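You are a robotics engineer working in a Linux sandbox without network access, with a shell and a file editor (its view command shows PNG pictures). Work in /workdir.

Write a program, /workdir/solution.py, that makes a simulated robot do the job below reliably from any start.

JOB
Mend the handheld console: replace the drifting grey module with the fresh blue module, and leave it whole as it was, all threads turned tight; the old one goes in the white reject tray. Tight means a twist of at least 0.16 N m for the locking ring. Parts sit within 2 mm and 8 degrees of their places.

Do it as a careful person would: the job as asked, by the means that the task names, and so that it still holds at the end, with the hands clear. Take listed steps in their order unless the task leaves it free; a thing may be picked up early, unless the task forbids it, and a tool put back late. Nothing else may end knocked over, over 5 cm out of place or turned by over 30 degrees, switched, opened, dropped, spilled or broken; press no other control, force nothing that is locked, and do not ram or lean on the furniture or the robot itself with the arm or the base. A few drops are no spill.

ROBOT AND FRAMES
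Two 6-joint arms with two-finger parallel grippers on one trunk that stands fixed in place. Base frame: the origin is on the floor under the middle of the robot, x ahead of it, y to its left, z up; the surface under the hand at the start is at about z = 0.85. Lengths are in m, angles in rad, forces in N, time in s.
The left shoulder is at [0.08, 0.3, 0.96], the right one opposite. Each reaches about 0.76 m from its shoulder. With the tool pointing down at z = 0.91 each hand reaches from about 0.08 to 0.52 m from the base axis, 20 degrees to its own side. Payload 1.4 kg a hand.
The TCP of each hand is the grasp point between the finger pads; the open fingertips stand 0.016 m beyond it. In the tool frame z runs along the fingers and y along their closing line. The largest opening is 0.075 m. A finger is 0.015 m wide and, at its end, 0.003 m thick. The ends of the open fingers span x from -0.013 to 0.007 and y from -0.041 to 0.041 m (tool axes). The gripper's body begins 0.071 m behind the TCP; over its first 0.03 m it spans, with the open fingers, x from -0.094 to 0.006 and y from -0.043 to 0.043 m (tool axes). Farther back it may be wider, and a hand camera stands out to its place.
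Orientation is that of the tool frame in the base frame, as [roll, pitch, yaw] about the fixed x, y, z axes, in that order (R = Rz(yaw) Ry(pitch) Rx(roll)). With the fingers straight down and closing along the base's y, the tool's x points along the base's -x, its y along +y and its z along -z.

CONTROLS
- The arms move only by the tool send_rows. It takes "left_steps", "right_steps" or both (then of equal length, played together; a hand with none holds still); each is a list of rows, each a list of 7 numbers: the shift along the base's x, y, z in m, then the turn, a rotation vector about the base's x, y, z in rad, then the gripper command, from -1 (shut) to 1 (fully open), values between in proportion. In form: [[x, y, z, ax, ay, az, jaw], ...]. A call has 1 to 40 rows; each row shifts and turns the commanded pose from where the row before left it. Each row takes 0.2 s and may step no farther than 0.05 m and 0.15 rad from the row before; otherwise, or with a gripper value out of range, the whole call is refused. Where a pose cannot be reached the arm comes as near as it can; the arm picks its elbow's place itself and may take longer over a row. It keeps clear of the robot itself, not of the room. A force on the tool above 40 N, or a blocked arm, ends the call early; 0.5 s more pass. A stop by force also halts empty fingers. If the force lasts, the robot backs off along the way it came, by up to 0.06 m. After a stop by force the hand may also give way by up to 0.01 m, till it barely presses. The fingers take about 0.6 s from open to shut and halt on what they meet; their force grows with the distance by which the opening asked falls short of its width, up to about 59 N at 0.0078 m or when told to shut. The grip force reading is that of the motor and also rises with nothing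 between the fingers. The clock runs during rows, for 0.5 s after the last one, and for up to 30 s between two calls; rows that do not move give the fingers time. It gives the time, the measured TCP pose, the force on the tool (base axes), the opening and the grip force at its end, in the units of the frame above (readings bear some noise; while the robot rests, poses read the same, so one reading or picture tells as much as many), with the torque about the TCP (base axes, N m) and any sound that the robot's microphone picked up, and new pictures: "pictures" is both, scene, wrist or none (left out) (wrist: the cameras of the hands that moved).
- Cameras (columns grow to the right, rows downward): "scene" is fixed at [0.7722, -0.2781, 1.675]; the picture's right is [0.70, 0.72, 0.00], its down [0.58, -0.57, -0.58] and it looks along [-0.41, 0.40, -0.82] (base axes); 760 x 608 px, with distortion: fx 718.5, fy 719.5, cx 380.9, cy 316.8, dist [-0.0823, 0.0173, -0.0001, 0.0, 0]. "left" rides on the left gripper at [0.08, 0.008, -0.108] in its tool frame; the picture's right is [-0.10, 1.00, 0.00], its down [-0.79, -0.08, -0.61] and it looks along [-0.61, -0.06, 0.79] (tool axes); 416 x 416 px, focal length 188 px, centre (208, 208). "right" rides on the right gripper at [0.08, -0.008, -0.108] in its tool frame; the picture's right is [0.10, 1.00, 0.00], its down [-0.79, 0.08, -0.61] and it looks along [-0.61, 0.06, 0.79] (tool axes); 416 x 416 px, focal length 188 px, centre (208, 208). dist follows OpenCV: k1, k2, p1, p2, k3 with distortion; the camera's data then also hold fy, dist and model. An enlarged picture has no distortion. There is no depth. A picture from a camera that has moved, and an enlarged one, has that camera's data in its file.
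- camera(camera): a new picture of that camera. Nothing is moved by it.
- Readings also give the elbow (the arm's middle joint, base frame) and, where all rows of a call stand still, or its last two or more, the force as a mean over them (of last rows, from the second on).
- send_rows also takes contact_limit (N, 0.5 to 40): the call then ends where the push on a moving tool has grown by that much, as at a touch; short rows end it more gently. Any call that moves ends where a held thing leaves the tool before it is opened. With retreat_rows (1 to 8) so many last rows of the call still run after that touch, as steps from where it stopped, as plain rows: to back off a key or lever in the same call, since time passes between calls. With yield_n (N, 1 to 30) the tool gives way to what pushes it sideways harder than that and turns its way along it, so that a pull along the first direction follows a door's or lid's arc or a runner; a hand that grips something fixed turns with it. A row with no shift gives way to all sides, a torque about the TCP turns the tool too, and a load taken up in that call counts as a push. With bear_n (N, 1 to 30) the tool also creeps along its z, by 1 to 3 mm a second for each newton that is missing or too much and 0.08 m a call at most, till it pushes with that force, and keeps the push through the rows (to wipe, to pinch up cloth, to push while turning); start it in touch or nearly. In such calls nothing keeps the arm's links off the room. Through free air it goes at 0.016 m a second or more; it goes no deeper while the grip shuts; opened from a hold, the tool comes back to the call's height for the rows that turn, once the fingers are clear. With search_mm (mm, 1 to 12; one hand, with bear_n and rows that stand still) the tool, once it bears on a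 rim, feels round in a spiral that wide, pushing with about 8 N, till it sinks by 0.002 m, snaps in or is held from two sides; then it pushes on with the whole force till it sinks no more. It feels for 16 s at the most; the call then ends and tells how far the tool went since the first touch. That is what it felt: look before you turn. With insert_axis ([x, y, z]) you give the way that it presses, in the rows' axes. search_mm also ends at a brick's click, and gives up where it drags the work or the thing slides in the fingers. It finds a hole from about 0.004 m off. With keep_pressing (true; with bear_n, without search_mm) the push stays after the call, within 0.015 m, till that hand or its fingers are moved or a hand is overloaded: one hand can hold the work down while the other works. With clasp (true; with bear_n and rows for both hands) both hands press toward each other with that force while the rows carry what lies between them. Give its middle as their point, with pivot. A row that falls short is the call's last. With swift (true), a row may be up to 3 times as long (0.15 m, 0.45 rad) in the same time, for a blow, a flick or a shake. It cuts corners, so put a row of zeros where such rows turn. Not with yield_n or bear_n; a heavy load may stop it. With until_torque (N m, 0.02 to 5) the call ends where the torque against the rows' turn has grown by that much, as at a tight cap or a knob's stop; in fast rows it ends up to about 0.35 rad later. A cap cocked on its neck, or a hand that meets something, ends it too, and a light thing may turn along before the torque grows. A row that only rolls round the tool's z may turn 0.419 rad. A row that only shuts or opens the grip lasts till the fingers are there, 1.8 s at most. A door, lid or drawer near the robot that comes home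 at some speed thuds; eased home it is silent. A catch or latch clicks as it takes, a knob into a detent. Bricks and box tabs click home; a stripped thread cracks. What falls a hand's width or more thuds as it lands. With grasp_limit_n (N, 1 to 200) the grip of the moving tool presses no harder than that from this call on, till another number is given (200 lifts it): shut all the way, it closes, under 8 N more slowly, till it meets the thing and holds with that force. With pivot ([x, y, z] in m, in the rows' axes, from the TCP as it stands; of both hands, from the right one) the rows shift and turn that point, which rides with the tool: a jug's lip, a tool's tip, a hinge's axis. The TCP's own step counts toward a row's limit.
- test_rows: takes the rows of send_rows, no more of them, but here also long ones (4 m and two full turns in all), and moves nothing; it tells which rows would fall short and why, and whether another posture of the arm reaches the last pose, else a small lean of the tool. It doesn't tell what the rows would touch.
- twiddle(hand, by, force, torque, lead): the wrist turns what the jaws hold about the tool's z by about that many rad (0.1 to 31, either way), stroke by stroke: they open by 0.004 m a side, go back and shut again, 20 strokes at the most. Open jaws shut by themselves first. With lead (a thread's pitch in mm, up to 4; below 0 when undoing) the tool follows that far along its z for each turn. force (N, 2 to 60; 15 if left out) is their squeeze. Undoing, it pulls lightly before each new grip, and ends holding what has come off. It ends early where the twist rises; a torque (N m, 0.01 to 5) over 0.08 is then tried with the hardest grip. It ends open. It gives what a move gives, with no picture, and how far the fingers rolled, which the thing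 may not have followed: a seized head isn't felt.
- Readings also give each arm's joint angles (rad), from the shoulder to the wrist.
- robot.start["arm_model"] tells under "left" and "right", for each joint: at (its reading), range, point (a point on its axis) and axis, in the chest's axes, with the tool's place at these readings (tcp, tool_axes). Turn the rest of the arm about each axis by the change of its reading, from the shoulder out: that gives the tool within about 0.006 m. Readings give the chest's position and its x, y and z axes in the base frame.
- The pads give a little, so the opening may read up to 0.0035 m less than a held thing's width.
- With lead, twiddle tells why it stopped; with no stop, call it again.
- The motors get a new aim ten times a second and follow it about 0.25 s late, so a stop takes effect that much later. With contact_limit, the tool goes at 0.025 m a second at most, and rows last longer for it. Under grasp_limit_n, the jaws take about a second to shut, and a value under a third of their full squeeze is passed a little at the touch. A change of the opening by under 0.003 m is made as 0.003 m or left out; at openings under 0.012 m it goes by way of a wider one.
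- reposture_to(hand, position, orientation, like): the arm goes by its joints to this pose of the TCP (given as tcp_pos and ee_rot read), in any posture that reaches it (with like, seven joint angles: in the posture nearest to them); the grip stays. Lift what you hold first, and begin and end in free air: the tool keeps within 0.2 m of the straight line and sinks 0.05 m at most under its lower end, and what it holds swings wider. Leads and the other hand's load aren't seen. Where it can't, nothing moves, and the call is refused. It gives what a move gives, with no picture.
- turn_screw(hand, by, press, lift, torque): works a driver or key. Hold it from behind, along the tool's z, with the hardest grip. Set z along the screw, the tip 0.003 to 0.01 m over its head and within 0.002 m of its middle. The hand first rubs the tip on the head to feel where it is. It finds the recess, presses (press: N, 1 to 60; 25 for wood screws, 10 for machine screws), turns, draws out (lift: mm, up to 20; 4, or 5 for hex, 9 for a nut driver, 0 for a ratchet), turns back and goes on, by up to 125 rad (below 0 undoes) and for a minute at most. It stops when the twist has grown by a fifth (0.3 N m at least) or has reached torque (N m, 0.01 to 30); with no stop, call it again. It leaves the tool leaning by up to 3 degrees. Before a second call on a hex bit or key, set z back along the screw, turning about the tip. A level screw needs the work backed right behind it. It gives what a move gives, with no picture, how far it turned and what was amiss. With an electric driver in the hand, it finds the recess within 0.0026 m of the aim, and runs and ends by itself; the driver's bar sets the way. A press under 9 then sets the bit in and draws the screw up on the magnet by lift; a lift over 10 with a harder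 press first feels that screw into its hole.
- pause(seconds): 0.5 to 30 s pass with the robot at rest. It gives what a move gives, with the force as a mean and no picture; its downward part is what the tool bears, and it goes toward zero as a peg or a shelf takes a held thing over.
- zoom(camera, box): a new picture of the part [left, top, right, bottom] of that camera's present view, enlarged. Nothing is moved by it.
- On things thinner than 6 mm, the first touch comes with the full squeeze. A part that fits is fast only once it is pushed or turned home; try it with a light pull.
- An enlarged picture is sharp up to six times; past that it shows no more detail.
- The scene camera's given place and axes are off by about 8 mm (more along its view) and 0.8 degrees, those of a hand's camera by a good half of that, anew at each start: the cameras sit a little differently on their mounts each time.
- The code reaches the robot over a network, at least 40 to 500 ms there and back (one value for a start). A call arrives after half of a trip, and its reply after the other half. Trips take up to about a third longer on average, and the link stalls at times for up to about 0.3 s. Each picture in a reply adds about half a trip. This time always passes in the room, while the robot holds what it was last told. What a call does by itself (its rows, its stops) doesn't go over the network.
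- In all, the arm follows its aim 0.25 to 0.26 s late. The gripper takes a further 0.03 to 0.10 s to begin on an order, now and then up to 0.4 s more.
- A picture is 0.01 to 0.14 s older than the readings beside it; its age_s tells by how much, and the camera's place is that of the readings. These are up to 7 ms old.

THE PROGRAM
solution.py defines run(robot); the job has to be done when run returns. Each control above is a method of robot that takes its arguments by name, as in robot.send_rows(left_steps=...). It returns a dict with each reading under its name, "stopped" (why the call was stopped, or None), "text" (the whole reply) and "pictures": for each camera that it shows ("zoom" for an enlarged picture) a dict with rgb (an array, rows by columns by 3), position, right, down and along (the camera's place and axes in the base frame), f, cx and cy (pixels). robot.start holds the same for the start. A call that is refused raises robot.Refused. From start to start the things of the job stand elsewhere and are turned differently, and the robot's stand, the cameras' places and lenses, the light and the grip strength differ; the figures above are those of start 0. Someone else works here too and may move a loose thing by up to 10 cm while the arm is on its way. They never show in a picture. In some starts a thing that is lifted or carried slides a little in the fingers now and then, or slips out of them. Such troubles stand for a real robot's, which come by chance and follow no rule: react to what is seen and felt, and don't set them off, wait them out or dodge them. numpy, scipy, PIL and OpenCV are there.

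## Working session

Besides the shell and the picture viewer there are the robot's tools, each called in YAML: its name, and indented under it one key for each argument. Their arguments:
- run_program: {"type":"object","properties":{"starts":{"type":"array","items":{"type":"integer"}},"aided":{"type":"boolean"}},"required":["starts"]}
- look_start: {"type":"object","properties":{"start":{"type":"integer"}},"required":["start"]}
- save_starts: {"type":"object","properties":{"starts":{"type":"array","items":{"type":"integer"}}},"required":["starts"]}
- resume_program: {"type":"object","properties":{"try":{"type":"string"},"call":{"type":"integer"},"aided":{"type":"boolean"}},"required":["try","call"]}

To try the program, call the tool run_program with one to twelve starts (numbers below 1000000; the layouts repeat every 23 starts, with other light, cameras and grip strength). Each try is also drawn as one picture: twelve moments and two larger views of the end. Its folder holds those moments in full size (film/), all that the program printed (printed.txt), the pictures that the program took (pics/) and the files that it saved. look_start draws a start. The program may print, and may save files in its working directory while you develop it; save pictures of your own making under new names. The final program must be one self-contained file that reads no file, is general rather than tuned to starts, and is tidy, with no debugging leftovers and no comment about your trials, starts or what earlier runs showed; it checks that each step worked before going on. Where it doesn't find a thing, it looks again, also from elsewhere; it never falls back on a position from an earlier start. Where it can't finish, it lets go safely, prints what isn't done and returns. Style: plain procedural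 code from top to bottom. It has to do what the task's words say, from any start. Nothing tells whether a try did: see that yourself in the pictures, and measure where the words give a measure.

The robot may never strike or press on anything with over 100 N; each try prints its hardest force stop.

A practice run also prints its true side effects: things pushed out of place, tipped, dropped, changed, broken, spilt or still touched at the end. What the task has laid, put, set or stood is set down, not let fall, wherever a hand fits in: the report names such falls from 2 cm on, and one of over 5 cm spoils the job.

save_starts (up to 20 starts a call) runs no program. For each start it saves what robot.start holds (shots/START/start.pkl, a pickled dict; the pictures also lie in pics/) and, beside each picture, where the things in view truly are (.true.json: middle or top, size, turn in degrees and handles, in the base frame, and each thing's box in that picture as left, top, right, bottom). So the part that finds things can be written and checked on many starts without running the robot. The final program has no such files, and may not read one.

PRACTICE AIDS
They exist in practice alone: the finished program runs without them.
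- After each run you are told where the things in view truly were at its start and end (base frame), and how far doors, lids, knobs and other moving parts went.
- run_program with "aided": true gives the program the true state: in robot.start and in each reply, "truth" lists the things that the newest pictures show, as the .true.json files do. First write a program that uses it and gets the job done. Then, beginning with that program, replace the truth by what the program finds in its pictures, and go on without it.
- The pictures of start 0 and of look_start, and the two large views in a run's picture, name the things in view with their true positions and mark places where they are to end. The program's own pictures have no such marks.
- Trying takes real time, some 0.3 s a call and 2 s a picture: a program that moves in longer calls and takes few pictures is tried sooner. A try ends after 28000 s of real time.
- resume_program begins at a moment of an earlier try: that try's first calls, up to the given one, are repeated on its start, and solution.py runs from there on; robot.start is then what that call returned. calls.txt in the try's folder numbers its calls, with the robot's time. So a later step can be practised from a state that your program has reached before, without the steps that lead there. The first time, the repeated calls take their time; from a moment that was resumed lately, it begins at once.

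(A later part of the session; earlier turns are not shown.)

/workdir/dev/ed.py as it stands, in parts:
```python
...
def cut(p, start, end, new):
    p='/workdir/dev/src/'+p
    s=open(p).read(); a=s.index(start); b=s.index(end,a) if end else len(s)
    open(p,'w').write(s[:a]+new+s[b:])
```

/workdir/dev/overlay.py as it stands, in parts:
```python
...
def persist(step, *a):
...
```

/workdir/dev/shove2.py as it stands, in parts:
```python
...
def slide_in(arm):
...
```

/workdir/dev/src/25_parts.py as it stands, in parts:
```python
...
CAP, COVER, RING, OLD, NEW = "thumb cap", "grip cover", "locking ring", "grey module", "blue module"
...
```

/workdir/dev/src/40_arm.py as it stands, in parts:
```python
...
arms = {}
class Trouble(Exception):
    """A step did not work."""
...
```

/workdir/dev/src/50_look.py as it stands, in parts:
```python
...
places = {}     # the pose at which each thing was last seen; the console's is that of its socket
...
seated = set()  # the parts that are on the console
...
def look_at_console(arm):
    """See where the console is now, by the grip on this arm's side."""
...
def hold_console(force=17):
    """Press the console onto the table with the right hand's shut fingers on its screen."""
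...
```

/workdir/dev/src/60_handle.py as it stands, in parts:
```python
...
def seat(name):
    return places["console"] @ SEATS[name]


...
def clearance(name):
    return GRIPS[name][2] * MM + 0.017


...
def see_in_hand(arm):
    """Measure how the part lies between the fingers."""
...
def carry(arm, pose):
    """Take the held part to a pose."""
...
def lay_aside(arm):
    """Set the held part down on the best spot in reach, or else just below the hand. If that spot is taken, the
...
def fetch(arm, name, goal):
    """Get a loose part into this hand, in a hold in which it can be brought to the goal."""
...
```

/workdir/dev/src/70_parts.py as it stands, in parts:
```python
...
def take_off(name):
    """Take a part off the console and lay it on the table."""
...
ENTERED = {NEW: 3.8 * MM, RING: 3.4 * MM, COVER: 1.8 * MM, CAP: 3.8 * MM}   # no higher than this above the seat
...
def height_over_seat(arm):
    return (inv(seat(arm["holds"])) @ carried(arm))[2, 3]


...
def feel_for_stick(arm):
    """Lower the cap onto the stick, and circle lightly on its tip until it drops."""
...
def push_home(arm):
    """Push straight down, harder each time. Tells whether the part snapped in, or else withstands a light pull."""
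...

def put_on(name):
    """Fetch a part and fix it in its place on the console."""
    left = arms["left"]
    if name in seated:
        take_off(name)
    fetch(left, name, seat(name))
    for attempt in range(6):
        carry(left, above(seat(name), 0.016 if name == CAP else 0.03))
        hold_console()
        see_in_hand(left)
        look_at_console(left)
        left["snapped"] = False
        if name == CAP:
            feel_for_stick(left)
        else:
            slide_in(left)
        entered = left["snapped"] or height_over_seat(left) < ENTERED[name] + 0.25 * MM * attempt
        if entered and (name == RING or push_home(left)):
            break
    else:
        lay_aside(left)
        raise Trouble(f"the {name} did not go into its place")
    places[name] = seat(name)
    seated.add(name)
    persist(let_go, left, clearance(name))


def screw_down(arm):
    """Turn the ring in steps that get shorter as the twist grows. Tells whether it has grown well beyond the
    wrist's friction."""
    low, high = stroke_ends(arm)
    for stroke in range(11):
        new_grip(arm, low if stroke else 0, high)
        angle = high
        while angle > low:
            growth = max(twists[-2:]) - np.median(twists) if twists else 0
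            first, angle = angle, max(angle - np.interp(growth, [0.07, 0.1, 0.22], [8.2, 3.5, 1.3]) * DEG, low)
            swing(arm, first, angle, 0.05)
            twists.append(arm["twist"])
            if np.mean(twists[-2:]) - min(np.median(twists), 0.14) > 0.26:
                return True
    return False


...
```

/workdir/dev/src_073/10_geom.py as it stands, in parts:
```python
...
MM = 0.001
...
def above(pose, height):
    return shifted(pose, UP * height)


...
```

```bash
cd /workdir; cat dev/src/40_arm.py; cat dev/shove2.py; cat dev/build.sh; cat dev/chk.sh; cat dev/lg.sh
```

```text
# ---------------------------------------------------------------- the arms

JOINTS = [0, 1, 3, 4, 5, 6]
STIFFNESS = np.array([80.0, 80.0, 80.0, 10.0, 10.0, 10.0])        # N m per rad
FRICTION = np.array([0.005, 0.016, 0.011, 0.007, 0.008, 0.008])   # rad by which a joint trails its aim
PAD = np.array([-2.0, 0.0, 10.0]) * MM                            # where the fingers hold things, in tool axes
GIVE = {"left": 0.46, "right": 0.37}                              # rad by which a pressing hand may lag unblocked
WIDEST = 0.075

arms = {}


class Trouble(Exception):
    """A step did not work."""


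def new_arm(robot, name):
    model = robot.start["arm_model"][name]
    axes = np.array(model["axis"])[JOINTS]
    arm = {"robot": robot, "name": name, "axes": axes / norm(axes, axis=1, keepdims=True),
           "points": np.array(model["point"])[JOINTS], "at": np.array(model["at"])[JOINTS],
           "range": np.array(model["range"])[JOINTS].T, "tool": frame(model["tcp"], squared(model["tool_axes"])),
           "chest": frame(robot.start["chest position"], squared(robot.start["chest axes"])),
           "offsets": np.zeros(6), "shift": np.eye(4), "side": 1 if name == "left" else -1,
           "opening": WIDEST, "holds": None, "presses": False, "give": GIVE[name], "snapped": False, "adrift": False}
    take_reading(arm, robot.start)
    camera = robot.start["pictures"][name]
    arm["aim"] = arm["joints"]
    arm["lens"] = {"f": camera["f"], "centre": np.array([camera["cx"], camera["cy"]]), "size": camera["rgb"].shape[0]}
    arm["mount"] = arm["rated mount"] = inv(tool(arm)) @ camera_pose(camera)
    return arm


def squared(axes):
    """The rotation nearest to these three axes."""
    left, _, right = np.linalg.svd(np.transpose(axes))
    return left @ right


def camera_pose(camera):
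    return frame(camera["position"], squared([camera["right"], camera["down"], camera["along"]]))


def forward(arm, joints):
    """The tool's pose as it reads at these joint angles, and its Jacobian."""
    pose, axes, points = arm["chest"], [], []
    for axis, point, angle in zip(arm["axes"], arm["points"], joints - arm["at"]):
        axes.append(pose[:3, :3] @ axis)
        points.append(apply(pose, point))
        turn = rotmat(axis * angle)
        pose = pose @ frame(point - turn @ point, turn)
    pose = pose @ arm["tool"]
    return pose, np.vstack([np.cross(axes, pose[:3, 3] - points).T, np.transpose(axes)])


def backward(arm, goal, joints):
    """The joint angles near these at which the tool's pose reads as goal, or None."""
    for _ in range(30):
        pose, jacobian = forward(arm, joints)
        miss = gap(pose, goal)
        if np.abs(miss).max() < 1e-5:
            return joints
        step = np.linalg.solve(jacobian.T @ jacobian + 1e-6 * np.eye(6), jacobian.T @ miss)
        joints = joints + step / max(1, np.abs(step).max() / 0.4)
    return None


def tool(arm, joints=None):
    """The tool's true pose, as far as the calibration knows it."""
    return arm["shift"] @ forward(arm, (arm["joints"] if joints is None else joints) + arm["offsets"])[0]


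def joints_for(arm, pose, margin=0.05, bend=0.55):
    """The joint readings at which the tool truly has this pose, or None where that takes a joint too near its end
    or the elbow too straight."""
    out = pose[:3, 3] - apply(arm["chest"], arm["points"][0])
    bearing, sign = np.arctan2(out[1], out[0]), arm["axes"][0, 2]
    seed = np.array([sign * bearing, 0.7, 1.0, 1.3, np.pi / 2, sign * wrap(bearing - heading(pose))])
    joints = backward(arm, inv(arm["shift"]) @ pose, seed)
    if joints is None:
        return None
    joints = joints - arm["offsets"]
    room = np.minimum(joints - arm["range"][0], arm["range"][1] - joints)
    return joints if room.min() > margin and joints[2] > bend else None


def hand_turn(yaw, lean, toward=None):
    """Fingers down, closing across the way yaw, and tipped by lean toward that way or another."""
    toward = yaw if toward is None else toward
    return rotmat(lean * np.array([np.sin(toward), -np.cos(toward), 0])) @ rotmat(UP * yaw) @ np.diag([-1, 1, -1])


def heading(pose):
    return np.arctan2(-pose[0, 1], pose[1, 1])


def hand_at(point, turn):
    """The tool's pose with the finger pads at this point."""
    return frame(point - turn @ PAD, turn)


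def pads(arm):
    return apply(tool(arm), PAD)


def carried(arm):
    """The pose of the part in the fingers."""
    return tool(arm) @ arm["load"]


def take_reading(arm, reply):
    side = arm["name"]
    pose = frame(reply[side + "_tcp_pos"], Rotation.from_euler("xyz", reply[side + "_ee_rot"]).as_matrix())
    arm["joints"] = backward(arm, pose, np.array(reply[side + "_joint angles"])[JOINTS])
    arm["width"] = reply[side + "_gripper_width"]
    arm["twist"] = reply[side + "_ft_torque"][2]
    arm["push"] = reply[side + "_ft_force"][2]


def play(arm, path, opening=None, **options):
    """Lead the arm's aim through a list of joint angles, one row each. A stop slackens both arms."""
    arm["opening"] = arm["opening"] if opening is None else min(opening, WIDEST)
    jaw = 2 * arm["opening"] / WIDEST - 1
    poses = [forward(arm, joints)[0] for joints in [arm["aim"], *path]]
    rows = []
    for step in map(gap, poses, poses[1:]):
        count = int(max(norm(step[:3]) / 0.045, norm(step[3:]) / 0.14)) + 1
        rows += [[*map(float, step / count), float(jaw)]] * count
    for start in range(0, len(rows), 40):
        try:
            reply = arm["robot"].send_rows(**{arm["name"] + "_steps": rows[start:start + 40]}, **options)
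        except arm["robot"].Refused as refusal:
            arm["aim"] = arm["joints"]
            raise Trouble(f"a move was refused ({refusal})")
        for hand in arms.values():
            take_reading(hand, reply)
            if hand["presses"] and hand["push"] < 8:
                hand.update(presses=False, aim=hand["joints"], adrift=True)
        arm["snapped"] |= "snap" in reply["text"]
        if reply["stopped"] or "out of reach" in reply["text"]:
            arm.update(aim=arm["joints"], adrift=True)
            raise Trouble(reply["stopped"] or f"a pose was out of the {arm['name']} hand's reach")
    arm["aim"] = path[-1]


def line(arm, first, last, pace):
    """Joint angles from first to last, with the wrist turning evenly and the tool going straight."""
    start = forward(arm, first)[0]
    step = gap(start, forward(arm, last)[0])
    turn = max(norm(step[3:]), 1.4 * np.abs(last - first)[:4].max())
    count = int(max(norm(step[:3]) / pace, turn / min(8 * pace, 0.13))) + 1
    steps = np.r_[np.ones(count - 1), (0.6, 0.3, 0.1) if pace > 0.01 else 1]
    path = []
    for share in np.cumsum(steps) / count:
        joints = first + share * (last - first)
        for _ in range(3):
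            pose, jacobian = forward(arm, joints)
            joints[:3] += np.linalg.solve(jacobian[:3, :3], start[:3, 3] + share * step[:3] - pose[:3, 3])
        path.append(joints)
    return path


def reach(arm, pose):
    joints = joints_for(arm, pose, margin=0.03, bend=0.3)
    if joints is None:
        raise Trouble(f"the {arm['name']} hand cannot reach {np.round(pose[:3, 3], 3)}")
    return joints


def within_range(arm, joints):
    return np.clip(joints, arm["range"][0] + 0.03, arm["range"][1] - 0.03)


def raised(arm, joints, height):
    """The joint angles with the tool that much higher; at the wrist's limit the hand tips instead."""
    for _ in range(8):
        joints = within_range(arm, joints + np.linalg.solve(forward(arm, joints)[1], np.r_[UP * height / 8, 0, 0, 0]))
    return joints


def steer(arm, goals, pace, opening=None):
    """Lead the aim straight from one set of joint angles to the next, each joint ahead by as much as it trails."""
    path, last = [], arm["aim"]
    for goal in goals:
        for joints in line(arm, last, goal, pace):
            path.append(within_range(arm, joints + FRICTION * np.tanh((joints - last) / min(0.1 * pace, 0.001))))
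            last = joints
    play(arm, path + [last], opening)


def lead(arm, *poses, pace=0.004, opening=None):
    """Lead the aim through poses at which the hand may be touching something."""
    steer(arm, [reach(arm, pose) for pose in poses], pace, opening)


def settle(arm):
    """What the arm ends off its aim in free air is drift of the aim: some of it, or after a stop nearly all."""
    arm["aim"] = arm["aim"] + (0.9 if arm["adrift"] else 0.4) * (arm["joints"] - arm["aim"])
    arm["adrift"] = False


def draw_up(arm, height):
    steer(arm, [raised(arm, arm["joints"], height)], 0.008)
    settle(arm)


def move(arm, *poses, pace=0.025, opening=None):
    lead(arm, *poses, pace=pace, opening=opening)
    settle(arm)


def loaded(arm, joints, force):
    """The aim at which the finger pads, staying at these joint angles, press with this force, or else as hard as
    the soft arm can without counting as blocked."""
    pose, jacobian = forward(arm, joints + arm["offsets"])
    bend = jacobian.T @ np.r_[force, np.cross(pose[:3, :3] @ PAD, force)] / STIFFNESS
    return within_range(arm, joints + bend / max(1, norm(jacobian[3:] @ bend) / arm["give"]))


def ramp(first, last, count):
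    return list(np.linspace(first, last, count + 1)[1:])


def work(arm, stages):
    """Take the hand through stages of (pose, force, rows), so that at each pose it pushes with that force."""
    path, last, load = [], arm["joints"], arm["aim"] - arm["joints"]
    for pose, force, count in stages:
        joints = reach(arm, pose)
        aim = loaded(arm, joints, np.array(force, float))
        trail = FRICTION * np.tanh((joints - last) / 0.003)
        path += [within_range(arm, step + trail) for step in ramp(last + load, aim, count)]
        last, load = joints, aim - joints
    play(arm, path + [last + load])


def set_fingers(arm, opening, **options):
    play(arm, [arm["aim"]] * 2, opening, **options)



SHOVE = {150: (0, -0.05), 127: (0, -0.05)}
_find = find_console
def shoved():
    _find()
    left = arms["left"]
    if DEV.get("shoved"): return
    DEV["shoved"] = True
    C = places["console"]
    if not (C[0, 3] > 0.46 and C[1, 3] < 0.08): return
    rest(arms["right"])
    turn = hand_turn(0, 26 * DEG)
    p = apply(C, [-0.012, 0.05, 0]); p[2] = TABLE + 0.022
    travel(left, hand_at(p + UP * 0.05, turn), opening=0)
    move(left, hand_at(p, turn), pace=0.008)
    move(left, hand_at(p - [0, 0.068, 0], turn), pace=0.004)
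    move(left, hand_at(p - [0, 0.05, -0.06], turn), pace=0.008)
    left["range"] = left["range"].copy(); left["range"][1][3] -= 0.05
    places.clear()
    _find()
STEPS[0] = ALL_STEPS[0] = ("find the console", shoved)
_slide = slide_in
def slide_in(arm):
    name = arm["holds"]
    if name in (COVER, NEW) and name not in DEV:
        DEV[name] = True
        move(arm, over_seat(arm, [3, 3, 10]), pace=0.008)
        give, arm["give"] = arm["give"], 9
        try:
            work(arm, [(over_seat(arm, [3, 3, 3]), 0 * UP, 5)])
            for f in (25, 34, 42, 50): work(arm, [(over_seat(arm, [3, 3, 3]), -f * UP, 8)])
        finally:
            arm["give"] = give
    _slide(arm)
#!/bin/bash
# usage: build.sh [experiment.py]   (none: final program)
cd /workdir
if [ -z "$1" ]; then cat dev/src/*.py > solution.py; else cat dev/src/*.py dev/overlay.py "$@" > solution.py; fi
python3 -m py_compile solution.py && wc -l solution.py
#!/bin/bash
# chk.sh RUNPREFIX : last known truth and the twist for each start
for r in /workdir/runs/$1_start*; do
  echo -n "$(basename $r): snaps $(grep -c snap $r/log.txt) | "
  grep "END" $r/log.txt | tr ';' '\n' | grep -E "blue|locking|grip cover|console thumb|grey" | sed -E 's/.*END//; s/ *(fresh|drifting|console|locking|grip|thumb|module) *//g; s/ y[-0-9.]+//; s/\(old\)/*/' | tr '\n' ' '
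  awk '/STEP 8/,/STEP 9/' $r/log.txt | grep swing | awk '{a[NR]=$6} END {printf "| n %d tw %s %s %s\n", NR, a[NR-2], a[NR-1], a[NR]}'
done
#!/bin/bash
# lg.sh RUN FROM TO [pattern] [width]
awk -v a=$2 -v b=$3 '{n=substr($1,2)+0; if (n>=a && n<=b) print}' /workdir/runs/$1/log.txt | grep -vE " (let_go|rest|wide_view|overview|fetch|recover) " | grep -E "${4:-.}" | sed -e 's/console grip //g; s/console thumb //g; s/handheld //g; s/worn joystick module \[[^;]*;\?//g; s/new joystick module \[[^;]*;\?//g; s/new thumb cap \[[^;]*;\?//g; s/drifting //g; s/fresh //g;s/  */ /g' | cut -c1-${5:-200}
```

```bash
cd /workdir; cat dev/src/50_look.py
```

```text
# ---------------------------------------------------------------- looking

TABLE = 0.85
BOARD = TABLE + 0.014
CLEAR = TABLE + 0.08
GRIP_TOP = frame([-12 * MM, 0, 20 * MM])
STEADY = [0.003, 0.003, 0.001, 0.01, 0.01, 0.02]   # by how much the console's pose may differ from a close guess
LOOKOUTS = [(0.40, 0.08), (0.42, 0.30), (0.52, 0.12), (0.40, -0.12), (0.52, -0.10), (0.52, 0.36), (0.40, -0.32),
            (0.32, 0.16), (0.32, -0.05)]
CALIBRATION_VIEWS = [(0, 20, 0), (-50, 28, -50), (0, 38, 0), (45, 30, 45), (0, 28, -50), (0, 28, 50),
                     (-25, 42, -40), (-30, 34, 40), (25, 42, 40), (60, 40, 45)]

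places = {}     # the pose at which each thing was last seen; the console's is that of its socket
spots = {}      # where each part may be laid aside, the best pose first
seated = set()  # the parts that are on the console
lost = set()    # the parts that have to be searched for
fallen = set()  # the parts that may have tipped over or landed on the console
snags = []      # solids where the fingers met something unknown


def as_picture(shot, pose):
    rgb, centre = shot["rgb"], np.array([shot["cx"], shot["cy"]])
    if "dist" in shot:
        lens = [np.array([[shot["f"], 0, shot["cx"]], [0, fy, shot["cy"]], [0, 0, 1]])
                for fy in (shot["fy"], shot["f"])]
        rgb = cv2.undistort(rgb, lens[0], np.array(shot["dist"], float), None, lens[1])
    smooth = cv2.GaussianBlur(rgb.astype(np.float32), (0, 0), 0.7)
    return {"smooth": smooth, "pose": pose, "f": shot["f"], "centre": centre}


def overview():
    shot = arms["left"]["robot"].camera(camera="scene")["pictures"]["scene"]
    return as_picture(shot, camera_pose(shot))


def wide_view(arm):
    return as_picture(arm["robot"].camera(camera=arm["name"])["pictures"][arm["name"]], tool(arm) @ arm["mount"])


def close_up(arm, point, size):
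    """An enlarged picture from the hand's camera that spans size about this point."""
    view = dict(arm["lens"], pose=tool(arm) @ arm["mount"])
    depth = max(apply(inv(view["pose"]), point)[2], 0.05)
    half = int(np.clip(size * view["f"] / depth / 2, view["size"] / 12 + 1, view["size"] / 2))
    x, y = map(int, np.clip(project(view, point), half, view["size"] - half))
    reply = arm["robot"].zoom(camera=arm["name"], box=[x - half, y - half, x + half, y + half])
    return as_picture(reply["pictures"]["zoom"], view["pose"])


def fingers(arm):
    """The solids with which the hand hides things from its camera."""
    one = placed(frame([0, arm["width"] / 2, 0]), FINGER)
    return placed(tool(arm), one + placed(np.diag([1.0, -1, 1, 1]), one))


def patches(picture, mask, z):
    """The middle, the two sides and the outline in the picture of each patch of a mask, taken to lie at height z."""
    mask = cv2.morphologyEx(mask.astype(np.uint8), cv2.MORPH_CLOSE, np.ones((3, 3)))
    found = []
    for contour in cv2.findContours(mask, cv2.RETR_EXTERNAL, cv2.CHAIN_APPROX_SIMPLE)[0]:
        pixels = cv2.convexHull(contour)[:, 0]
        if len(pixels) > 2 and rays(picture, pixels)[:, 2].max() < -0.1:
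            outline = np.float32([on_level(picture, pixel + 0.5, z)[:2] / MM for pixel in pixels])
            centre, sides, _ = cv2.minAreaRect(outline)
            found.append((np.r_[np.array(centre) * MM, z], np.sort(sides) * MM, pixels))
    return found


def travel(arm, goal, opening=None):
    """Stop pressing, go up clear of everything, over to the goal and down to it."""
    if arm["presses"]:
        arm["presses"] = False
        play(arm, ramp(arm["aim"], arm["touch"], 8))
        move(arm, above(tool(arm), 0.02), pace=0.005)
    goals = [raised(arm, joints, CLEAR - tool(arm, joints)[2, 3]) for joints in (arm["joints"], reach(arm, goal))
             if tool(arm, joints)[2, 3] < CLEAR - 0.003]
    steer(arm, goals + [reach(arm, goal)], 0.025, opening)
    settle(arm)


def other(arm):
    return arms["right" if arm["name"] == "left" else "left"]


def rest(arm):
    """Take the hand out of the way, to its own side."""
    pose = hand_at(np.array([0.36, 0.32 * arm["side"], 0.96]), hand_turn(0, 20 * DEG))
    if norm(gap(tool(arm), pose)[:3]) > 0.02:
        travel(arm, pose)


def make_room(arm, point):
    """Send the other hand away if it is near this point."""
    if arm["side"] * (point[1] - pads(other(arm))[1]) < (0.16 if other(arm)["presses"] else 0.25):
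        rest(other(arm))


def survey(arm, point):
    """A wide picture of the table about this point."""
    point = np.array(point[:2])
    make_room(arm, point)
    out = point - [0.08, 0.3 * arm["side"]]
    for back, lean in ((0.03, 22), (0.05, 26), (0.08, 30), (0.12, 34), (0.2, 40)):
        turn = hand_turn(np.arctan2(out[1], out[0]) / 2, lean * DEG)
        pose = hand_at(np.r_[point - back * out / norm(out), 0.985], turn)
        if joints_for(arm, pose, bend=0.9) is not None:
            travel(arm, pose, opening=None if arm["holds"] else WIDEST)
            break
    return wide_view(arm)


def surveys(first=()):
    """Wide pictures of one part of the table after another, each with the arm that took it."""
    for point in [*first, *LOOKOUTS]:
        arm = arms["left" if point[1] > 0 else "right"]
        yield arm, survey(arm, point)


# ---------------------------------------------------------------- finding the console and calibrating on it

def orange_grips(picture):
    return [spot for spot, sides, _ in patches(picture, colour_map(picture, "orange") > 0.5, BOARD + 0.015)
            if 0.035 < sides[0] < 0.1 and 0.08 < sides[1] < 0.14]


def grips_in(picture):
    """The console's pose from its two orange grips, or None."""
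    grips = orange_grips(picture)
    pairs = [(abs(norm(a - b) - 0.182), a, b) for a in grips for b in grips if a[1] > b[1]]
    if not pairs or min(pairs, key=lambda pair: pair[0])[0] > 0.03:
        return None
    _, left, right = min(pairs, key=lambda pair: pair[0])
    turn = UP * np.arctan2(right[0] - left[0], left[1] - right[1])
    return frame([*(left + right)[:2] / 2, BOARD], turn) @ frame([0.012, 0.091, 0])


def solve_calibration(arm, views, guess):
    """Find the joints' offsets, the camera's mount and the grip's pose that explain the views best. Gives that
    pose and by how far the worst view misses it."""
    doubt = np.r_[0.003, 0.015, 0.015, 0.05, 0.04, 0.06, [0.004] * 3, [0.006] * 3, 0.1, 0.1, 0.5]
    noise = np.array([0.0005, 0.0005, 0.0005, 0.005, 0.005, 0.003])
    mount = arm["rated mount"]

    def grip(unknowns):
        return nudge(guess, np.r_[unknowns[12:14], 0, 0, 0, unknowns[14]])

    def misses(unknowns):
        seen = [forward(arm, joints + unknowns[:6])[0] @ nudge(mount, unknowns[6:12]) @ pose for joints, pose in views]
        return np.array([gap(grip(unknowns) @ GRIP_TOP, pose @ GRIP_TOP) for pose in seen])

    best = least_squares(lambda x: np.r_[(misses(x) / noise).ravel(), x / doubt], np.zeros(15), x_scale=doubt).x
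    arm["offsets"], arm["mount"] = best[:6], nudge(mount, best[6:12])
    read, bent = (forward(arm, arm["at"] + offsets)[0] for offsets in (0, arm["offsets"]))
    arm["shift"] = frame(gap(bent, read)[:3] * [1, 1, 0])   # the tool's place reads better than its tilt
    return arm["shift"] @ grip(best), norm(misses(best)[:, :3], axis=1).max()


def rough_poses(arm, picture, grip):
    """The poses that a grip may have, going by its orange patch, for each amount by which the wrist may sag."""
    poses = [grip]
    for sag in (0, -0.035, 0.035, -0.07, 0.07, -0.105, 0.105):
        error = tool(arm, arm["joints"] + [0, 0, 0, sag, 0, 0]) @ inv(tool(arm))
        view = dict(picture, pose=error @ picture["pose"])
        found = [spot for spot, sides, _ in patches(view, colour_map(picture, "orange") > 0.5, BOARD + 0.013)
                 if sides[0] > 0.03 and sides[1] < 0.16]
        spot = min(found, key=lambda spot: norm(spot - grip[:3, 3]), default=(grip @ GRIP_TOP)[:3, 3])
        poses += [inv(error) @ frame([*spot[:2], BOARD], UP * (yaw_of(grip) + turn * DEG)) @ frame([0.012, 0, 0])
                  for turn in range(-9, 10, 3)]
    return poses


def calibrate(arm, shape, grip):
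    """Look at one grip of the console from several sides. Gives its pose as this arm then has it."""
    views, miss = [], 0
    for yaw, lean, toward in np.array(CALIBRATION_VIEWS) * DEG:
        spot = (grip @ GRIP_TOP)[:3, 3]
        pose = hand_at(spot + UP * 0.06, hand_turn(yaw, lean, toward))
        if len(views) == 6 or joints_for(arm, pose, bend=0.95) is None:
            continue
        move(arm, pose, opening=WIDEST)
        picture = close_up(arm, spot, 0.15 if views else 0.23)
        guesses = rough_poses(arm, picture, grip)
        seen, quality = recognise(picture, shape, guesses, [0.01] * 3 + [0.05] * 3, fingers(arm))
        if quality > 0.7:
            views.append((arm["joints"], inv(picture["pose"]) @ seen))
            grip, miss = solve_calibration(arm, views, grip)
    if len(views) < 3 or miss > 0.003:
        raise Trouble("the console was not seen well enough")
    return grip


def find_console():
    left, right = arms["left"], arms["right"]
    for arm in (left, right):
        arm.update(offsets=np.zeros(6), shift=np.eye(4), mount=arm["rated mount"])
        rest(arm)
    hint = grips_in(overview())
    poses = (grips_in(picture) for _, picture in surveys([] if hint is None else [hint[:3, 3] - [0, 0.07, 0]]))
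    console = next((pose for pose in poses if pose is not None), hint)
    if console is None:
        raise Trouble("the console was not found")
    rest(right)
    console = calibrate(left, LEFT_GRIP, console)
    rest(left)
    mismatch = console @ RIGHT_STICK @ inv(calibrate(right, RIGHT_GRIP, console @ RIGHT_STICK))
    if norm(apply(mismatch, pads(right)) - pads(right)) > 0.04:
        raise Trouble("the two hands do not agree on where the console is")
    right["shift"] = mismatch @ right["shift"]
    places["console"] = console


def console_shape():
    if COVER in seated:
        return LEFT_GRIP if CAP in seated else SCREEN + SHAPES[COVER]
    return SOCKET + next((SHAPES[name] for name in (RING, OLD, NEW) if name in seated), [])


def follow_console():
    """Find the console again after it has moved, by the grip that stays on it."""
    last = places["console"] @ RIGHT_STICK
    rest(arms["right"])
    for arm, picture in surveys([last[:3, 3]]):
        for spot in sorted(orange_grips(picture), key=lambda spot: norm(spot - last[:3, 3]))[:2]:
            guesses = [frame([*spot[:2], BOARD], UP * (yaw_of(last) + turn * DEG)) @ frame([0.012, 0, 0])
                       for turn in range(-45, 46, 3)]
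            pose, quality = recognise(close_up(arm, spot, 0.18), RIGHT_GRIP, guesses, STEADY, fingers(arm))
            if quality > 0.7:
                places["console"] = upright(pose, BOARD) @ inv(RIGHT_STICK)
                return


def look_at_console(arm):
    """See where the console is now, by the grip on this arm's side."""
    shape, end = (console_shape(), np.eye(4)) if arm["name"] == "left" else (RIGHT_GRIP, RIGHT_STICK)
    guess = places["console"] @ end
    hidden = fingers(arm) + (placed(carried(arm), SHAPES[arm["holds"]], "mask") if arm["holds"] else [])
    picture = close_up(arm, (guess @ GRIP_TOP)[:3, 3] - UP * 0.01, 0.14)
    pose, quality = fit(picture, shape, guess, STEADY, hidden)
    if quality < 0.75:
        turned = [nudge(guess, np.r_[0, 0, 0, UP * turn * DEG]) for turn in range(-8, 9, 2)]
        pose, quality = recognise(picture, shape, turned, STEADY, hidden, 0.02)
    if quality < 0.65:
        follow_console()
        raise Trouble("the console was not where it had been")
    if arm["name"] == "left":
        places["console"] = upright(pose)
    elif norm(gap(guess, pose)[:2]) > 0.006 or abs(gap(guess, pose)[5]) > 2 * DEG:
        places["console"] = upright(pose, BOARD) @ inv(end)


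def hold_console(force=17):
    """Press the console onto the table with the right hand's shut fingers on its screen."""
    right = arms["right"]
    if right["presses"]:
        return
    turns = [hand_turn(-10 * DEG, lean * DEG, 65 * DEG) for lean in (25, 29, 33, 37, 41)]
    spot = np.array([-12, -116, 9]) * MM
    over = apply(places["console"], spot) + UP * 0.045
    turn = next((turn for turn in turns if joints_for(right, hand_at(over, turn), bend=0.85) is not None), turns[-1])
    if not arms["left"]["holds"]:
        make_room(right, over)
    travel(right, hand_at(over, turn), opening=0)
    look_at_console(right)
    pose = hand_at(apply(places["console"], spot), turn)
    move(right, above(pose, 0.02))
    lead(right, above(pose, -0.002))
    right["touch"] = right["aim"]
    try:
        play(right, ramp(right["touch"], loaded(right, right["touch"], -force * UP), 8))
    except Trouble:
        right["give"] = max(0.9 * right["give"], 0.3)
        raise
    right["presses"] = True
    if right["push"] < 10:
        raise Trouble("the console could not be held down")
```

```bash
cd /workdir; cat dev/overlay.py; cat dev/full.py; cat dev/ed.py
```

```text
# ======== development overlay ========
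import pickle, os, time, sys
np.set_printoptions(precision=4, suppress=True, linewidth=200)
DEV = {"calls": 0, "n": 0, "truth": {}, "t0": time.time(), "clock": 0}
LOGF = open("log.txt", "w"); CALLF = open("forces.txt", "w")
def log(*a):
    print("[%d %.0f]" % (DEV["calls"], DEV["clock"]), *a, file=LOGF, flush=True)
def pstr(T):
    return "(%.1f %.1f %.1f | %.1f %.1f %.1f)" % (*(T[:3, 3] * 1e3), *(Rotation.from_matrix(T[:3, :3]).as_euler("xyz", degrees=True)))
def gstr(g): return "(%.1f %.1f %.1f | %.1f %.1f %.1f)" % (*(g[:3] * 1e3), *(g[3:] / DEG))
def truth_str(*keys):
    return "; ".join("%s %s y%s t%s%s" % (n, [round(v*1e3) for v in t["centre"]], t["yaw"], t["tilt"], "" if c == DEV["calls"] else "(old)") for n, (c, t) in DEV["truth"].items() if any(k in n for k in keys))
class Spy:
    def __init__(self, robot): self.robot, self.start, self.Refused = robot, robot.start, robot.Refused
    def __getattr__(self, name):
        def call(**kw):
            DEV["calls"] += 1
            r = getattr(self.robot, name)(**kw)
            DEV["last"] = r; DEV["clock"] = r.get("clock", DEV["clock"])
            for t in r.get("truth", []) if r.get("pictures") else []:
                if "centre" in t and "tilt" in t: DEV["truth"][t["name"]] = (DEV["calls"], t)
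            if name == "send_rows":
                print(DEV["calls"], "%.1f" % r["clock"], list(kw)[0][0], len(list(kw.values())[0]), *["%s F%s T%s w%.1f g%.0f" % (s[0], r[s + "_ft_force"], r[s + "_ft_torque"], 1e3 * r[s + "_gripper_width"], r[s + "_finger_force"]) for s in ("left", "right")], file=CALLF, flush=True)
                extra = " | ".join(l for l in r["text"].split("\n") if not l.startswith(("clock", "left_", "right_", "chest", "left joints", "right joints", "stops so far")))
                if extra or r["stopped"]: log("   >>", r["stopped"], extra[:300])
            return r
        return call
def draw(pic, T, shape, others=()):
    im = np.ascontiguousarray(np.clip(pic["smooth"][:, :, ::-1], 0, 255).astype(np.uint8))
    e = find_edges(pic, T, shape, others, 2.0)
    if len(e):
        for a, row in zip(project(pic, apply(T, edge_points(shape, e))), e):
            ok = row[8] > 0.3 and abs((row[4:6] - a) @ row[6:8]) < 1.5
            cv2.circle(im, tuple(np.round(a * 16 - 8).astype(int).tolist()), 12, (0, 255, 0) if ok else (255, 0, 255), -1, cv2.LINE_AA, 4)
    return im
def shape_name(shape):
    for k, v in list(SHAPES.items()) + [(k, v) for k, v in globals().items() if isinstance(v, list) and k.isupper()]:
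        if v is shape: return k.replace(" ", "")
    return "shape%d" % len(shape)
def note_fit(kind, pic, shape, T, q, others, guess):
    DEV["n"] += 1; os.makedirs("fits", exist_ok=True); nm = shape_name(shape)
    im = draw(pic, T, shape, others); cv2.putText(im, "%d c%d %s %.2f" % (DEV["n"], DEV["calls"], nm, q), (4, 16), 0, 0.55, (0, 255, 255), 1, cv2.LINE_AA)
    cv2.imwrite("fits/%03d.jpg" % DEV["n"], im, [1, 88])
    pickle.dump(dict(pic={k: (pic[k].astype(np.float16) if k == "smooth" else pic[k]) for k in ("smooth", "pose", "f", "centre")}, shape=nm, T=T, q=q, others=others, guess=guess), open("fits/%03d.pkl" % DEV["n"], "wb")) if DEV.get("keep") else 0
    log("  %s#%d %s q=%.2f %s d%s" % (kind, DEV["n"], nm, q, pstr(T), gstr(gap(guess, T))))
_fit, _recognise = fit, recognise
def fit(pictures, shape, guess, spread, others=(), *a, **k):
    out = _fit(pictures, shape, guess, spread, others, *a, **k)
    if not DEV.get("inner"): note_fit("fit", pictures, shape, out[0], out[1], others, guess)
    return out
def recognise(picture, shape, guesses, spread, others=(), *a, **k):
    DEV["inner"] = True
    out = _recognise(picture, shape, guesses, spread, others, *a, **k)
    DEV["inner"] = False
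    note_fit("rec", picture, shape, out[0], out[1], others, guesses[0])
    return out
def traced(name, show=lambda *a, **k: ""):
    inner = globals()[name]
    def outer(*a, **k):
        try:
            out = inner(*a, **k)
        except Trouble as t:
            if not getattr(t, "logged", False): log("!! TROUBLE in", name, ":", t, "|", truth_all()); t.logged = True; DEV["troubles"].append("%s@%d" % (t, DEV["calls"]))
            raise
        except Exception as t:
            import traceback
            if not getattr(t, "logged", False): log("!! BUG", traceback.format_exc()); t.logged = True; DEV["troubles"].append("BUG %r@%d" % (t, DEV["calls"]))
            raise
        log(name, show(out, *a, **k))
        return out
    globals()[name] = outer
DEV["troubles"] = []
def truth_all(): return truth_str("cap", "cover", "ring", "module", "console")
def armstr(arm): return "%s pads %s w %.1f F %.1f" % (arm["name"][0], (pads(arm) * 1e3).round(1), arm["width"] * 1e3, arm["push"])
def heldstr(arm): return armstr(arm) + (" part " + pstr(carried(arm)) if arm["holds"] else "")
traced("move", lambda o, arm, *p, **k: armstr(arm) + " err " + gstr(gap(p[-1], tool(arm))))
traced("travel", lambda o, arm, p, *a, **k: armstr(arm) + " err " + gstr(gap(p, tool(arm))))
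traced("calibrate", lambda o, arm, *a: "%s %s offs %s mount %s" % (arm["name"], pstr(o), arm["offsets"].round(3), gstr(gap(arm["rated mount"], arm["mount"]))))
traced("look_at_console", lambda o, arm: pstr(places["console"]) + " " + truth_str("console"))
traced("hold_console", lambda o, *a: armstr(arms["right"]))
traced("locate", lambda o, arm, name, *a: "%s %s %s | %s" % (name, True, pstr(places[name]) if name in places else "", truth_str(name.split()[-1])))
traced("note_place", lambda o, name, p: "%s %s | %s" % (name, pstr(p), truth_str(name.split()[-1])))
traced("see_in_hand", lambda o, arm: "%s %s hold %s | %s" % (o, heldstr(arm), pstr(frame(apply(inv(arm["load"]), PAD), inv(arm["load"])[:3, :3] @ np.diag([-1, 1, -1]))), truth_str(arm["holds"].split()[-1])))
traced("take_hold", lambda o, arm, *a: armstr(arm))
traced("bare_spots", lambda o, *a: "%d %s" % (len(o), pstr(o[0])))
traced("set_down", lambda o, arm, p: pstr(p))
traced("pull", lambda o, arm, *a: "%s %s" % (o, armstr(arm)))
traced("new_grip", lambda o, arm, *a: armstr(arm))
traced("swing", lambda o, arm, f, a, *b: "%.0f twist %.2f F %.1f" % (a / DEG, arm["twist"], arm["push"]))
traced("slide_in", lambda o, arm: "h %.1f rel %s" % (height_over_seat(arm) * 1e3, pstr(inv(seat(arm["holds"])) @ carried(arm))))
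traced("feel_for_stick", lambda o, arm: "h %.1f rel %s" % (height_over_seat(arm) * 1e3, pstr(inv(seat(arm["holds"])) @ carried(arm))))
traced("push_home", lambda o, arm: "%s h %.1f" % (o, height_over_seat(arm) * 1e3))
for _n in ("find_tray", "follow_console", "search", "move_over", "fetch", "unscrew", "find_console", "let_go", "recover", "rest"):
    traced(_n, lambda o, *a, **k: "%s %s" % ([x if isinstance(x, str) else x["name"] for x in a if isinstance(x, (str, dict))], o))
traced("carry", lambda o, arm, p: heldstr(arm) + " err " + gstr(gap(p, carried(arm))))
traced("grips_in", lambda o, p: None if o is None else pstr(o))
traced("in_reject_tray", lambda o: "%s %s %s" % (o, pstr(places["tray"]), truth_str("reject", "grey")))
traced("hints", lambda o, p, n, l: "%s %s" % (n, np.round(o[:6, :2], 3).tolist()))
def keeping(name):
    inner = globals()[name]
    def outer(*a):
        pic = inner(*a); os.makedirs("wide", exist_ok=True)
        pickle.dump(dict(pic={k: (pic[k].astype(np.float16) if k == "smooth" else pic[k]) for k in ("smooth", "pose", "f", "centre")}, places=places, arm={k: v for k, v in a[0].items() if k != "robot"} if a else None,
                         truth=DEV["last"].get("truth")), open("wide/%03d.pkl" % DEV["calls"], "wb"))
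        cv2.imwrite("wide/%03d.jpg" % DEV["calls"], np.clip(pic["smooth"][:, :, ::-1], 0, 255).astype(np.uint8), [1, 90])
        log(name)
        return pic
    globals()[name] = outer
keeping("wide_view"); keeping("overview")
STATE = ("places", "spots", "seated", "lost", "fallen")
def checkpoint(name):
    pickle.dump(dict(arms={n: {k: v for k, v in a.items() if k != "robot"} for n, a in arms.items()}, calls=DEV["calls"], world={k: globals()[k] for k in STATE}), open("cp_%s.pkl" % name, "wb"))
def restore(robot, run, name):
    d = pickle.load(open("/workdir/runs/%s/cp_%s.pkl" % (run, name), "rb"))
    for a in d["arms"].values(): a["robot"] = robot
    arms.update(d["arms"])
    for k, v in d["world"].items(): globals()[k].clear(); globals()[k].update(v)
    DEV["calls"] = d["calls"]
def save_pic(name, pic):
    pickle.dump({k: pic[k] for k in ("smooth", "pose", "f", "centre")}, open(name + ".pkl", "wb"))
RESUME, STOP = None, 99
_persist, _run = persist, run
def persist(step, *a):
    if not any(s[1] is step for s in ALL_STEPS): return _persist(step, *a)
    n = next(i for i, s in enumerate(ALL_STEPS) if s[1:] == (step, *a) and i >= DEV.get("step", 0))
    if n >= STOP: raise SystemExit
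    DEV["step"] = n; checkpoint("%d" % n); log("==== STEP", n, ALL_STEPS[n][0], "|", truth_all())
    def guarded(*b):
        try: return step(*b)
        except Trouble as t:
            if not getattr(t, "logged", False): log("!! TROUBLE in step:", t, "|", truth_all()); t.logged = True; DEV["troubles"].append("%s@%d" % (t, DEV["calls"]))
            raise
        except Exception as t:
            import traceback
            if not getattr(t, "logged", False): log("!! BUG", traceback.format_exc()); t.logged = True; DEV["troubles"].append("BUG %r@%d" % (t, DEV["calls"]))
            raise
    return _persist(guarded, *a)
ALL_STEPS = list(STEPS)
def run(robot):
    spy = Spy(robot)
    try:
        if RESUME:
            restore(spy, *RESUME)
            for _, *step in ALL_STEPS[int(RESUME[1]):]: persist(*step)
            for arm in arms.values(): persist(withdraw, arm)
        else:
            _run(spy)
    except SystemExit: pass
    except Exception:
        import traceback; tb = traceback.format_exc(); log(tb); print(tb[-900:])
    log("END", truth_all())
    print("clock %.0f calls %d cpu %.0f" % (DEV["clock"], DEV["calls"], time.process_time()), DEV["troubles"])
traced("stroke_ends", lambda o, arm: np.round(np.array(o) / DEG))
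traced("draw_up", lambda o, arm, h: heldstr(arm))

def sub(p, *pairs):
    p='/workdir/dev/'+p if p.endswith('overlay.py') else '/workdir/dev/src/'+p
    s=open(p).read()
    for a,b in pairs:
        assert s.count(a)==1,(p,a,s.count(a))
        s=s.replace(a,b)
    open(p,'w').write(s)
def cut(p, start, end, new):
    p='/workdir/dev/src/'+p
    s=open(p).read(); a=s.index(start); b=s.index(end,a) if end else len(s)
    open(p,'w').write(s[:a]+new+s[b:])
```

```bash
cd /workdir; cp -r dev/src dev/src_077; python3 - <<'E'
import sys; sys.path.insert(0,'dev')
from ed import *
cut('70_parts.py','def put_on(name):','def screw_down', '''def insert(arm, allowance):
    """Take the held part down into its seat. Tells whether it is in, which a snap shows even where a move is
    stopped."""
    name, arm["snapped"] = arm["holds"], False
    try:
        if name == CAP:
            feel_for_stick(arm)
        else:
            slide_in(arm)
        entered = arm["snapped"] or height_over_seat(arm) < ENTERED[name] + allowance
        return entered and (name == RING or push_home(arm))
    except Trouble:
        if arm["snapped"] and height_over_seat(arm) < 0.012:
            return True
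        raise


def put_on(name):
    """Fetch a part and fix it in its place on the console."""
    left = arms["left"]
    if name in seated:
        take_off(name)
    fetch(left, name, seat(name))
    for attempt in range(6):
        carry(left, above(seat(name), 0.016 if name == CAP else 0.03))
        hold_console()
        see_in_hand(left)
        look_at_console(left)
        if insert(left, 0.25 * MM * attempt):
            break
    else:
        lay_aside(left)
        raise Trouble(f"the {name} did not go into its place")
    places[name] = seat(name)
    seated.add(name)
    persist(let_go, left, clearance(name))


''')
E
dev/build.sh dev/shove2.py; dev/lg.sh 077_start66 0 999 "TROUBLE|>>|STEP|slide_in|push_home" 220 | tail -50
```

```text
1874 solution.py
[0 0] ==== STEP 0 find the console | 
[30 70] ==== STEP 1 take off the thumb cap | blue module [522, 98, 861] y-120.0 t0; cover [420, 111, 874] y-90.0 t0; cap [432, 111, 887] y-90.0 t0; console [420, 20, 873] y-90.0 t0; locking ring [432, 111, 872] y-90.0 t0
[42 96] >> None heard: pop
[48 107] ==== STEP 2 take off the grip cover | blue module [522, 98, 861] y-120.0 t0; cover [420, 111, 874] y-90.0 t0; cap [439, 318, 859] y-90.0 t0; console [420, 20, 873] y-90.0 t0; locking ring [432, 111, 872] y-90.0 
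[55 122] >> None heard: pop
[61 134] ==== STEP 3 take off the locking ring | blue module [522, 98, 861] y-120.0 t0; cover [421, 429, 860] y-90.0 t0; cap [439, 318, 859] y-90.0 t0; console [420, 20, 873] y-90.0 t0; locking ring [432, 111, 872] y-90.
[106 230] ==== STEP 4 take off the grey module | blue module [522, 98, 861] y-120.0 t0; cover [421, 429, 860] y-90.0 t0; cap [439, 318, 859] y-90.0 t0; console [420, 20, 873] y-90.0 t0; locking ring [360, 328, 858] y-36.
[122 270] >> None heard: pop
[131 289] ==== STEP 5 put the grey module in the reject tray | blue module [522, 98, 861] y-120.0 t0; cover [421, 429, 860] y-90.0 t0; cap [439, 318, 859] y-90.0 t0; console [420, 20, 873] y-90.0 t0; locking ring [360, 3
[150 325] ==== STEP 6 put on the blue module | blue module [522, 98, 861] y-120.0 t0; cover [421, 429, 860] y-90.0 t0; cap [439, 318, 859] y-90.0 t0; console [420, 20, 873] y-90.0 t0; locking ring [360, 328, 858] y-36.0 
[174 369] >> stopped in row 8 (left hand): the arm was blocked; the commanded pose is now the measured one stopped in row 8 (left hand): the arm was blocked; the commanded pose is now the measured one
[174 369] !! TROUBLE in step: stopped in row 8 (left hand): the arm was blocked; the commanded pose is now the measured one | blue module [431, 109, 904] y-90.0 t0(old); cover [421, 429, 860] y-90.0 t0(old); cap [439, 31
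[189 404] slide_in h 1.5 rel (-1.8 0.1 1.5 | 0.1 0.2 -0.1)
[190 407] >> None heard: snap
[191 410] push_home True h 0.6
[193 413] ==== STEP 7 put on the locking ring | blue module [431, 112, 902] y-89.0 t1(old); cover [421, 429, 860] y-90.0 t0(old); cap [439, 318, 859] y-90.0 t0(old); console [420, 17, 873] y-90.0 t0(old); locking ring [3
[196 417] !! TROUBLE in locate : the locking ring was not where it should be | blue module [431, 107, 875] y-90.0 t0; cover [421, 429, 860] y-90.0 t0(old); cap [439, 318, 859] y-90.0 t0; console [420, 17, 873] y-90.0 t0;
[214 448] >> stopped in row 9 (right hand): the force on the tool passed its limit at 40 N (the readings are from after the stop); the commanded pose is now the measured one stopped in row 9 (right hand): the force on th
[214 448] !! TROUBLE in slide_in : stopped in row 9 (right hand): the force on the tool passed its limit at 40 N (the readings are from after the stop); the commanded pose is now the measured one | blue module [431, 107,
[229 482] slide_in h 4.9 rel (-0.4 0.6 4.9 | 0.1 -0.5 -0.4)
[234 493] slide_in h 1.9 rel (-2.8 0.4 1.9 | 0.2 0.1 -0.1)
[236 496] ==== STEP 8 tighten the locking ring | blue module [429, 107, 875] y-89.0 t0(old); cover [421, 429, 860] y-90.0 t0(old); cap [439, 318, 859] y-90.0 t0(old); console [419, 17, 873] y-89.0 t0(old); locking ring [
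[341 652] ==== STEP 9 put on the grip cover | blue module [427, 108, 875] y-89.0 t0(old); cover [421, 429, 860] y-90.0 t0(old); cap [439, 318, 859] y-90.0 t0(old); console [418, 17, 873] y-88.0 t0(old); locking ring [427
[354 678] >> None heard: snap
[356 684] >> stopped in row 9 (left hand): the arm was blocked; the commanded pose is now the measured one stopped in row 9 (left hand): the arm was blocked; the commanded pose is now the measured one
[356 684] !! TROUBLE in step: stopped in row 9 (left hand): the arm was blocked; the commanded pose is now the measured one | blue module [428, 108, 875] y-89.0 t0(old); cover [414, 110, 903] y-88.0 t1(old); cap [439, 31
[392 758] !! TROUBLE in look_at_console : the console was not where it had been | blue module [371, 317, 961] y-90.0 t7; cover [360, 319, 959] y-90.0 t7; cap [439, 318, 859] y-90.0 t0; console [360, 227, 956] y-90.0 t7; 
[425 830] !! TROUBLE in look_at_console : the console was not where it had been | blue module [370, 318, 961] y-90.0 t7; cover [359, 319, 959] y-90.0 t7; cap [439, 318, 859] y-90.0 t0; console [360, 227, 956] y-89.0 t7; 
[457 900] !! TROUBLE in look_at_console : the console was not where it had been | blue module [370, 318, 960] y-90.0 t7; cover [358, 319, 958] y-90.0 t7; cap [439, 318, 859] y-90.0 t0; console [359, 228, 956] y-89.0 t7; 
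[491 974] !! TROUBLE in look_at_console : the console was not where it had been | blue module [372, 318, 962] y-90.0 t7; cover [360, 319, 960] y-90.0 t7; cap [439, 318, 859] y-90.0 t0; console [361, 228, 957] y-89.0 t7; 
[524 1046] !! TROUBLE in look_at_console : the console was not where it had been | blue module [371, 318, 961] y-89.0 t7; cover [359, 320, 959] y-90.0 t7; cap [439, 318, 859] y-90.0 t0; console [360, 228, 956] y-89.0 t7;
[557 1118] !! TROUBLE in look_at_console : the console was not where it had been | blue module [370, 318, 961] y-89.0 t6; cover [358, 319, 959] y-90.0 t6; cap [439, 318, 859] y-90.0 t0; console [359, 228, 956] y-89.0 t6;
[591 1192] !! TROUBLE in look_at_console : the console was not where it had been | blue module [371, 316, 961] y-89.0 t6; cover [360, 317, 959] y-89.0 t6; cap [439, 318, 859] y-90.0 t0; console [361, 226, 956] y-89.0 t6;
[624 1264] !! TROUBLE in look_at_console : the console was not where it had been | blue module [371, 317, 960] y-89.0 t6; cover [359, 318, 958] y-90.0 t6; cap [439, 318, 859] y-90.0 t0; console [361, 227, 955] y-89.0 t6;
[657 1336] !! TROUBLE in look_at_console : the console was not where it had been | blue module [371, 317, 961] y-89.0 t6; cover [359, 318, 959] y-90.0 t6; cap [439, 318, 859] y-90.0 t0; console [361, 227, 956] y-89.0 t6;
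[661 1346] !! TROUBLE in set_down : something was in the way of the grip cover | blue module [435, 428, 890] y-89.0 t3(old); cover [423, 429, 888] y-89.0 t3(old); cap [439, 318, 859] y-90.0 t1(old); console [425, 338, 89
[668 1360] !! TROUBLE in set_down : something was in the way of the grip cover | blue module [473, 399, 890] y-89.0 t3(old); cover [461, 400, 889] y-90.0 t3(old); cap [440, 317, 859] y-90.0 t2(old); console [462, 309, 89
[674 1371] !! TROUBLE in set_down : something was in the way of the grip cover | blue module [426, 378, 892] y-90.0 t7(old); cover [414, 379, 892] y-90.0 t7(old); cap [443, 315, 859] y-88.0 t7(old); console [414, 288, 89
[680 1382] !! TROUBLE in set_down : something was in the way of the grip cover | blue module [478, 438, 883] y-92.0 t6(old); cover [466, 439, 882] y-92.0 t6(old); cap [464, 339, 859] y-87.0 t6(old); console [463, 348, 89
[686 1392] !! TROUBLE in set_down : something was in the way of the grip cover | blue module [444, 432, 887] y-91.0 t3(old); cover [432, 433, 886] y-91.0 t3(old); cap [465, 336, 859] y-83.0 t1(old); console [431, 342, 89
[692 1402] !! TROUBLE in set_down : something was in the way of the grip cover | blue module [467, 409, 892] y-91.0 t2(old); cover [455, 410, 892] y-92.0 t2(old); cap [468, 333, 859] y-81.0 t3(old); console [453, 319, 89
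[698 1412] !! TROUBLE in set_down : something was in the way of the grip cover | blue module [450, 383, 891] y-90.0 t4(old); cover [438, 384, 889] y-91.0 t4(old); cap [470, 332, 859] y-81.0 t3(old); console [438, 293, 88
[704 1423] !! TROUBLE in set_down : something was in the way of the grip cover | blue module [474, 411, 881] y-92.0 t9(old); cover [462, 413, 880] y-92.0 t9(old); cap [475, 332, 859] y-83.0 t9(old); console [458, 323, 89
[710 1433] !! TROUBLE in set_down : something was in the way of the grip cover | blue module [456, 426, 886] y-90.0 t7(old); cover [444, 427, 884] y-90.0 t7(old); cap [480, 331, 859] y-78.0 t5(old); console [446, 336, 88
[716 1444] !! TROUBLE in set_down : something was in the way of the grip cover | blue module [460, 421, 896] y-90.0 t4(old); cover [448, 422, 894] y-90.0 t4(old); cap [485, 328, 859] y-78.0 t2(old); console [449, 331, 88
```

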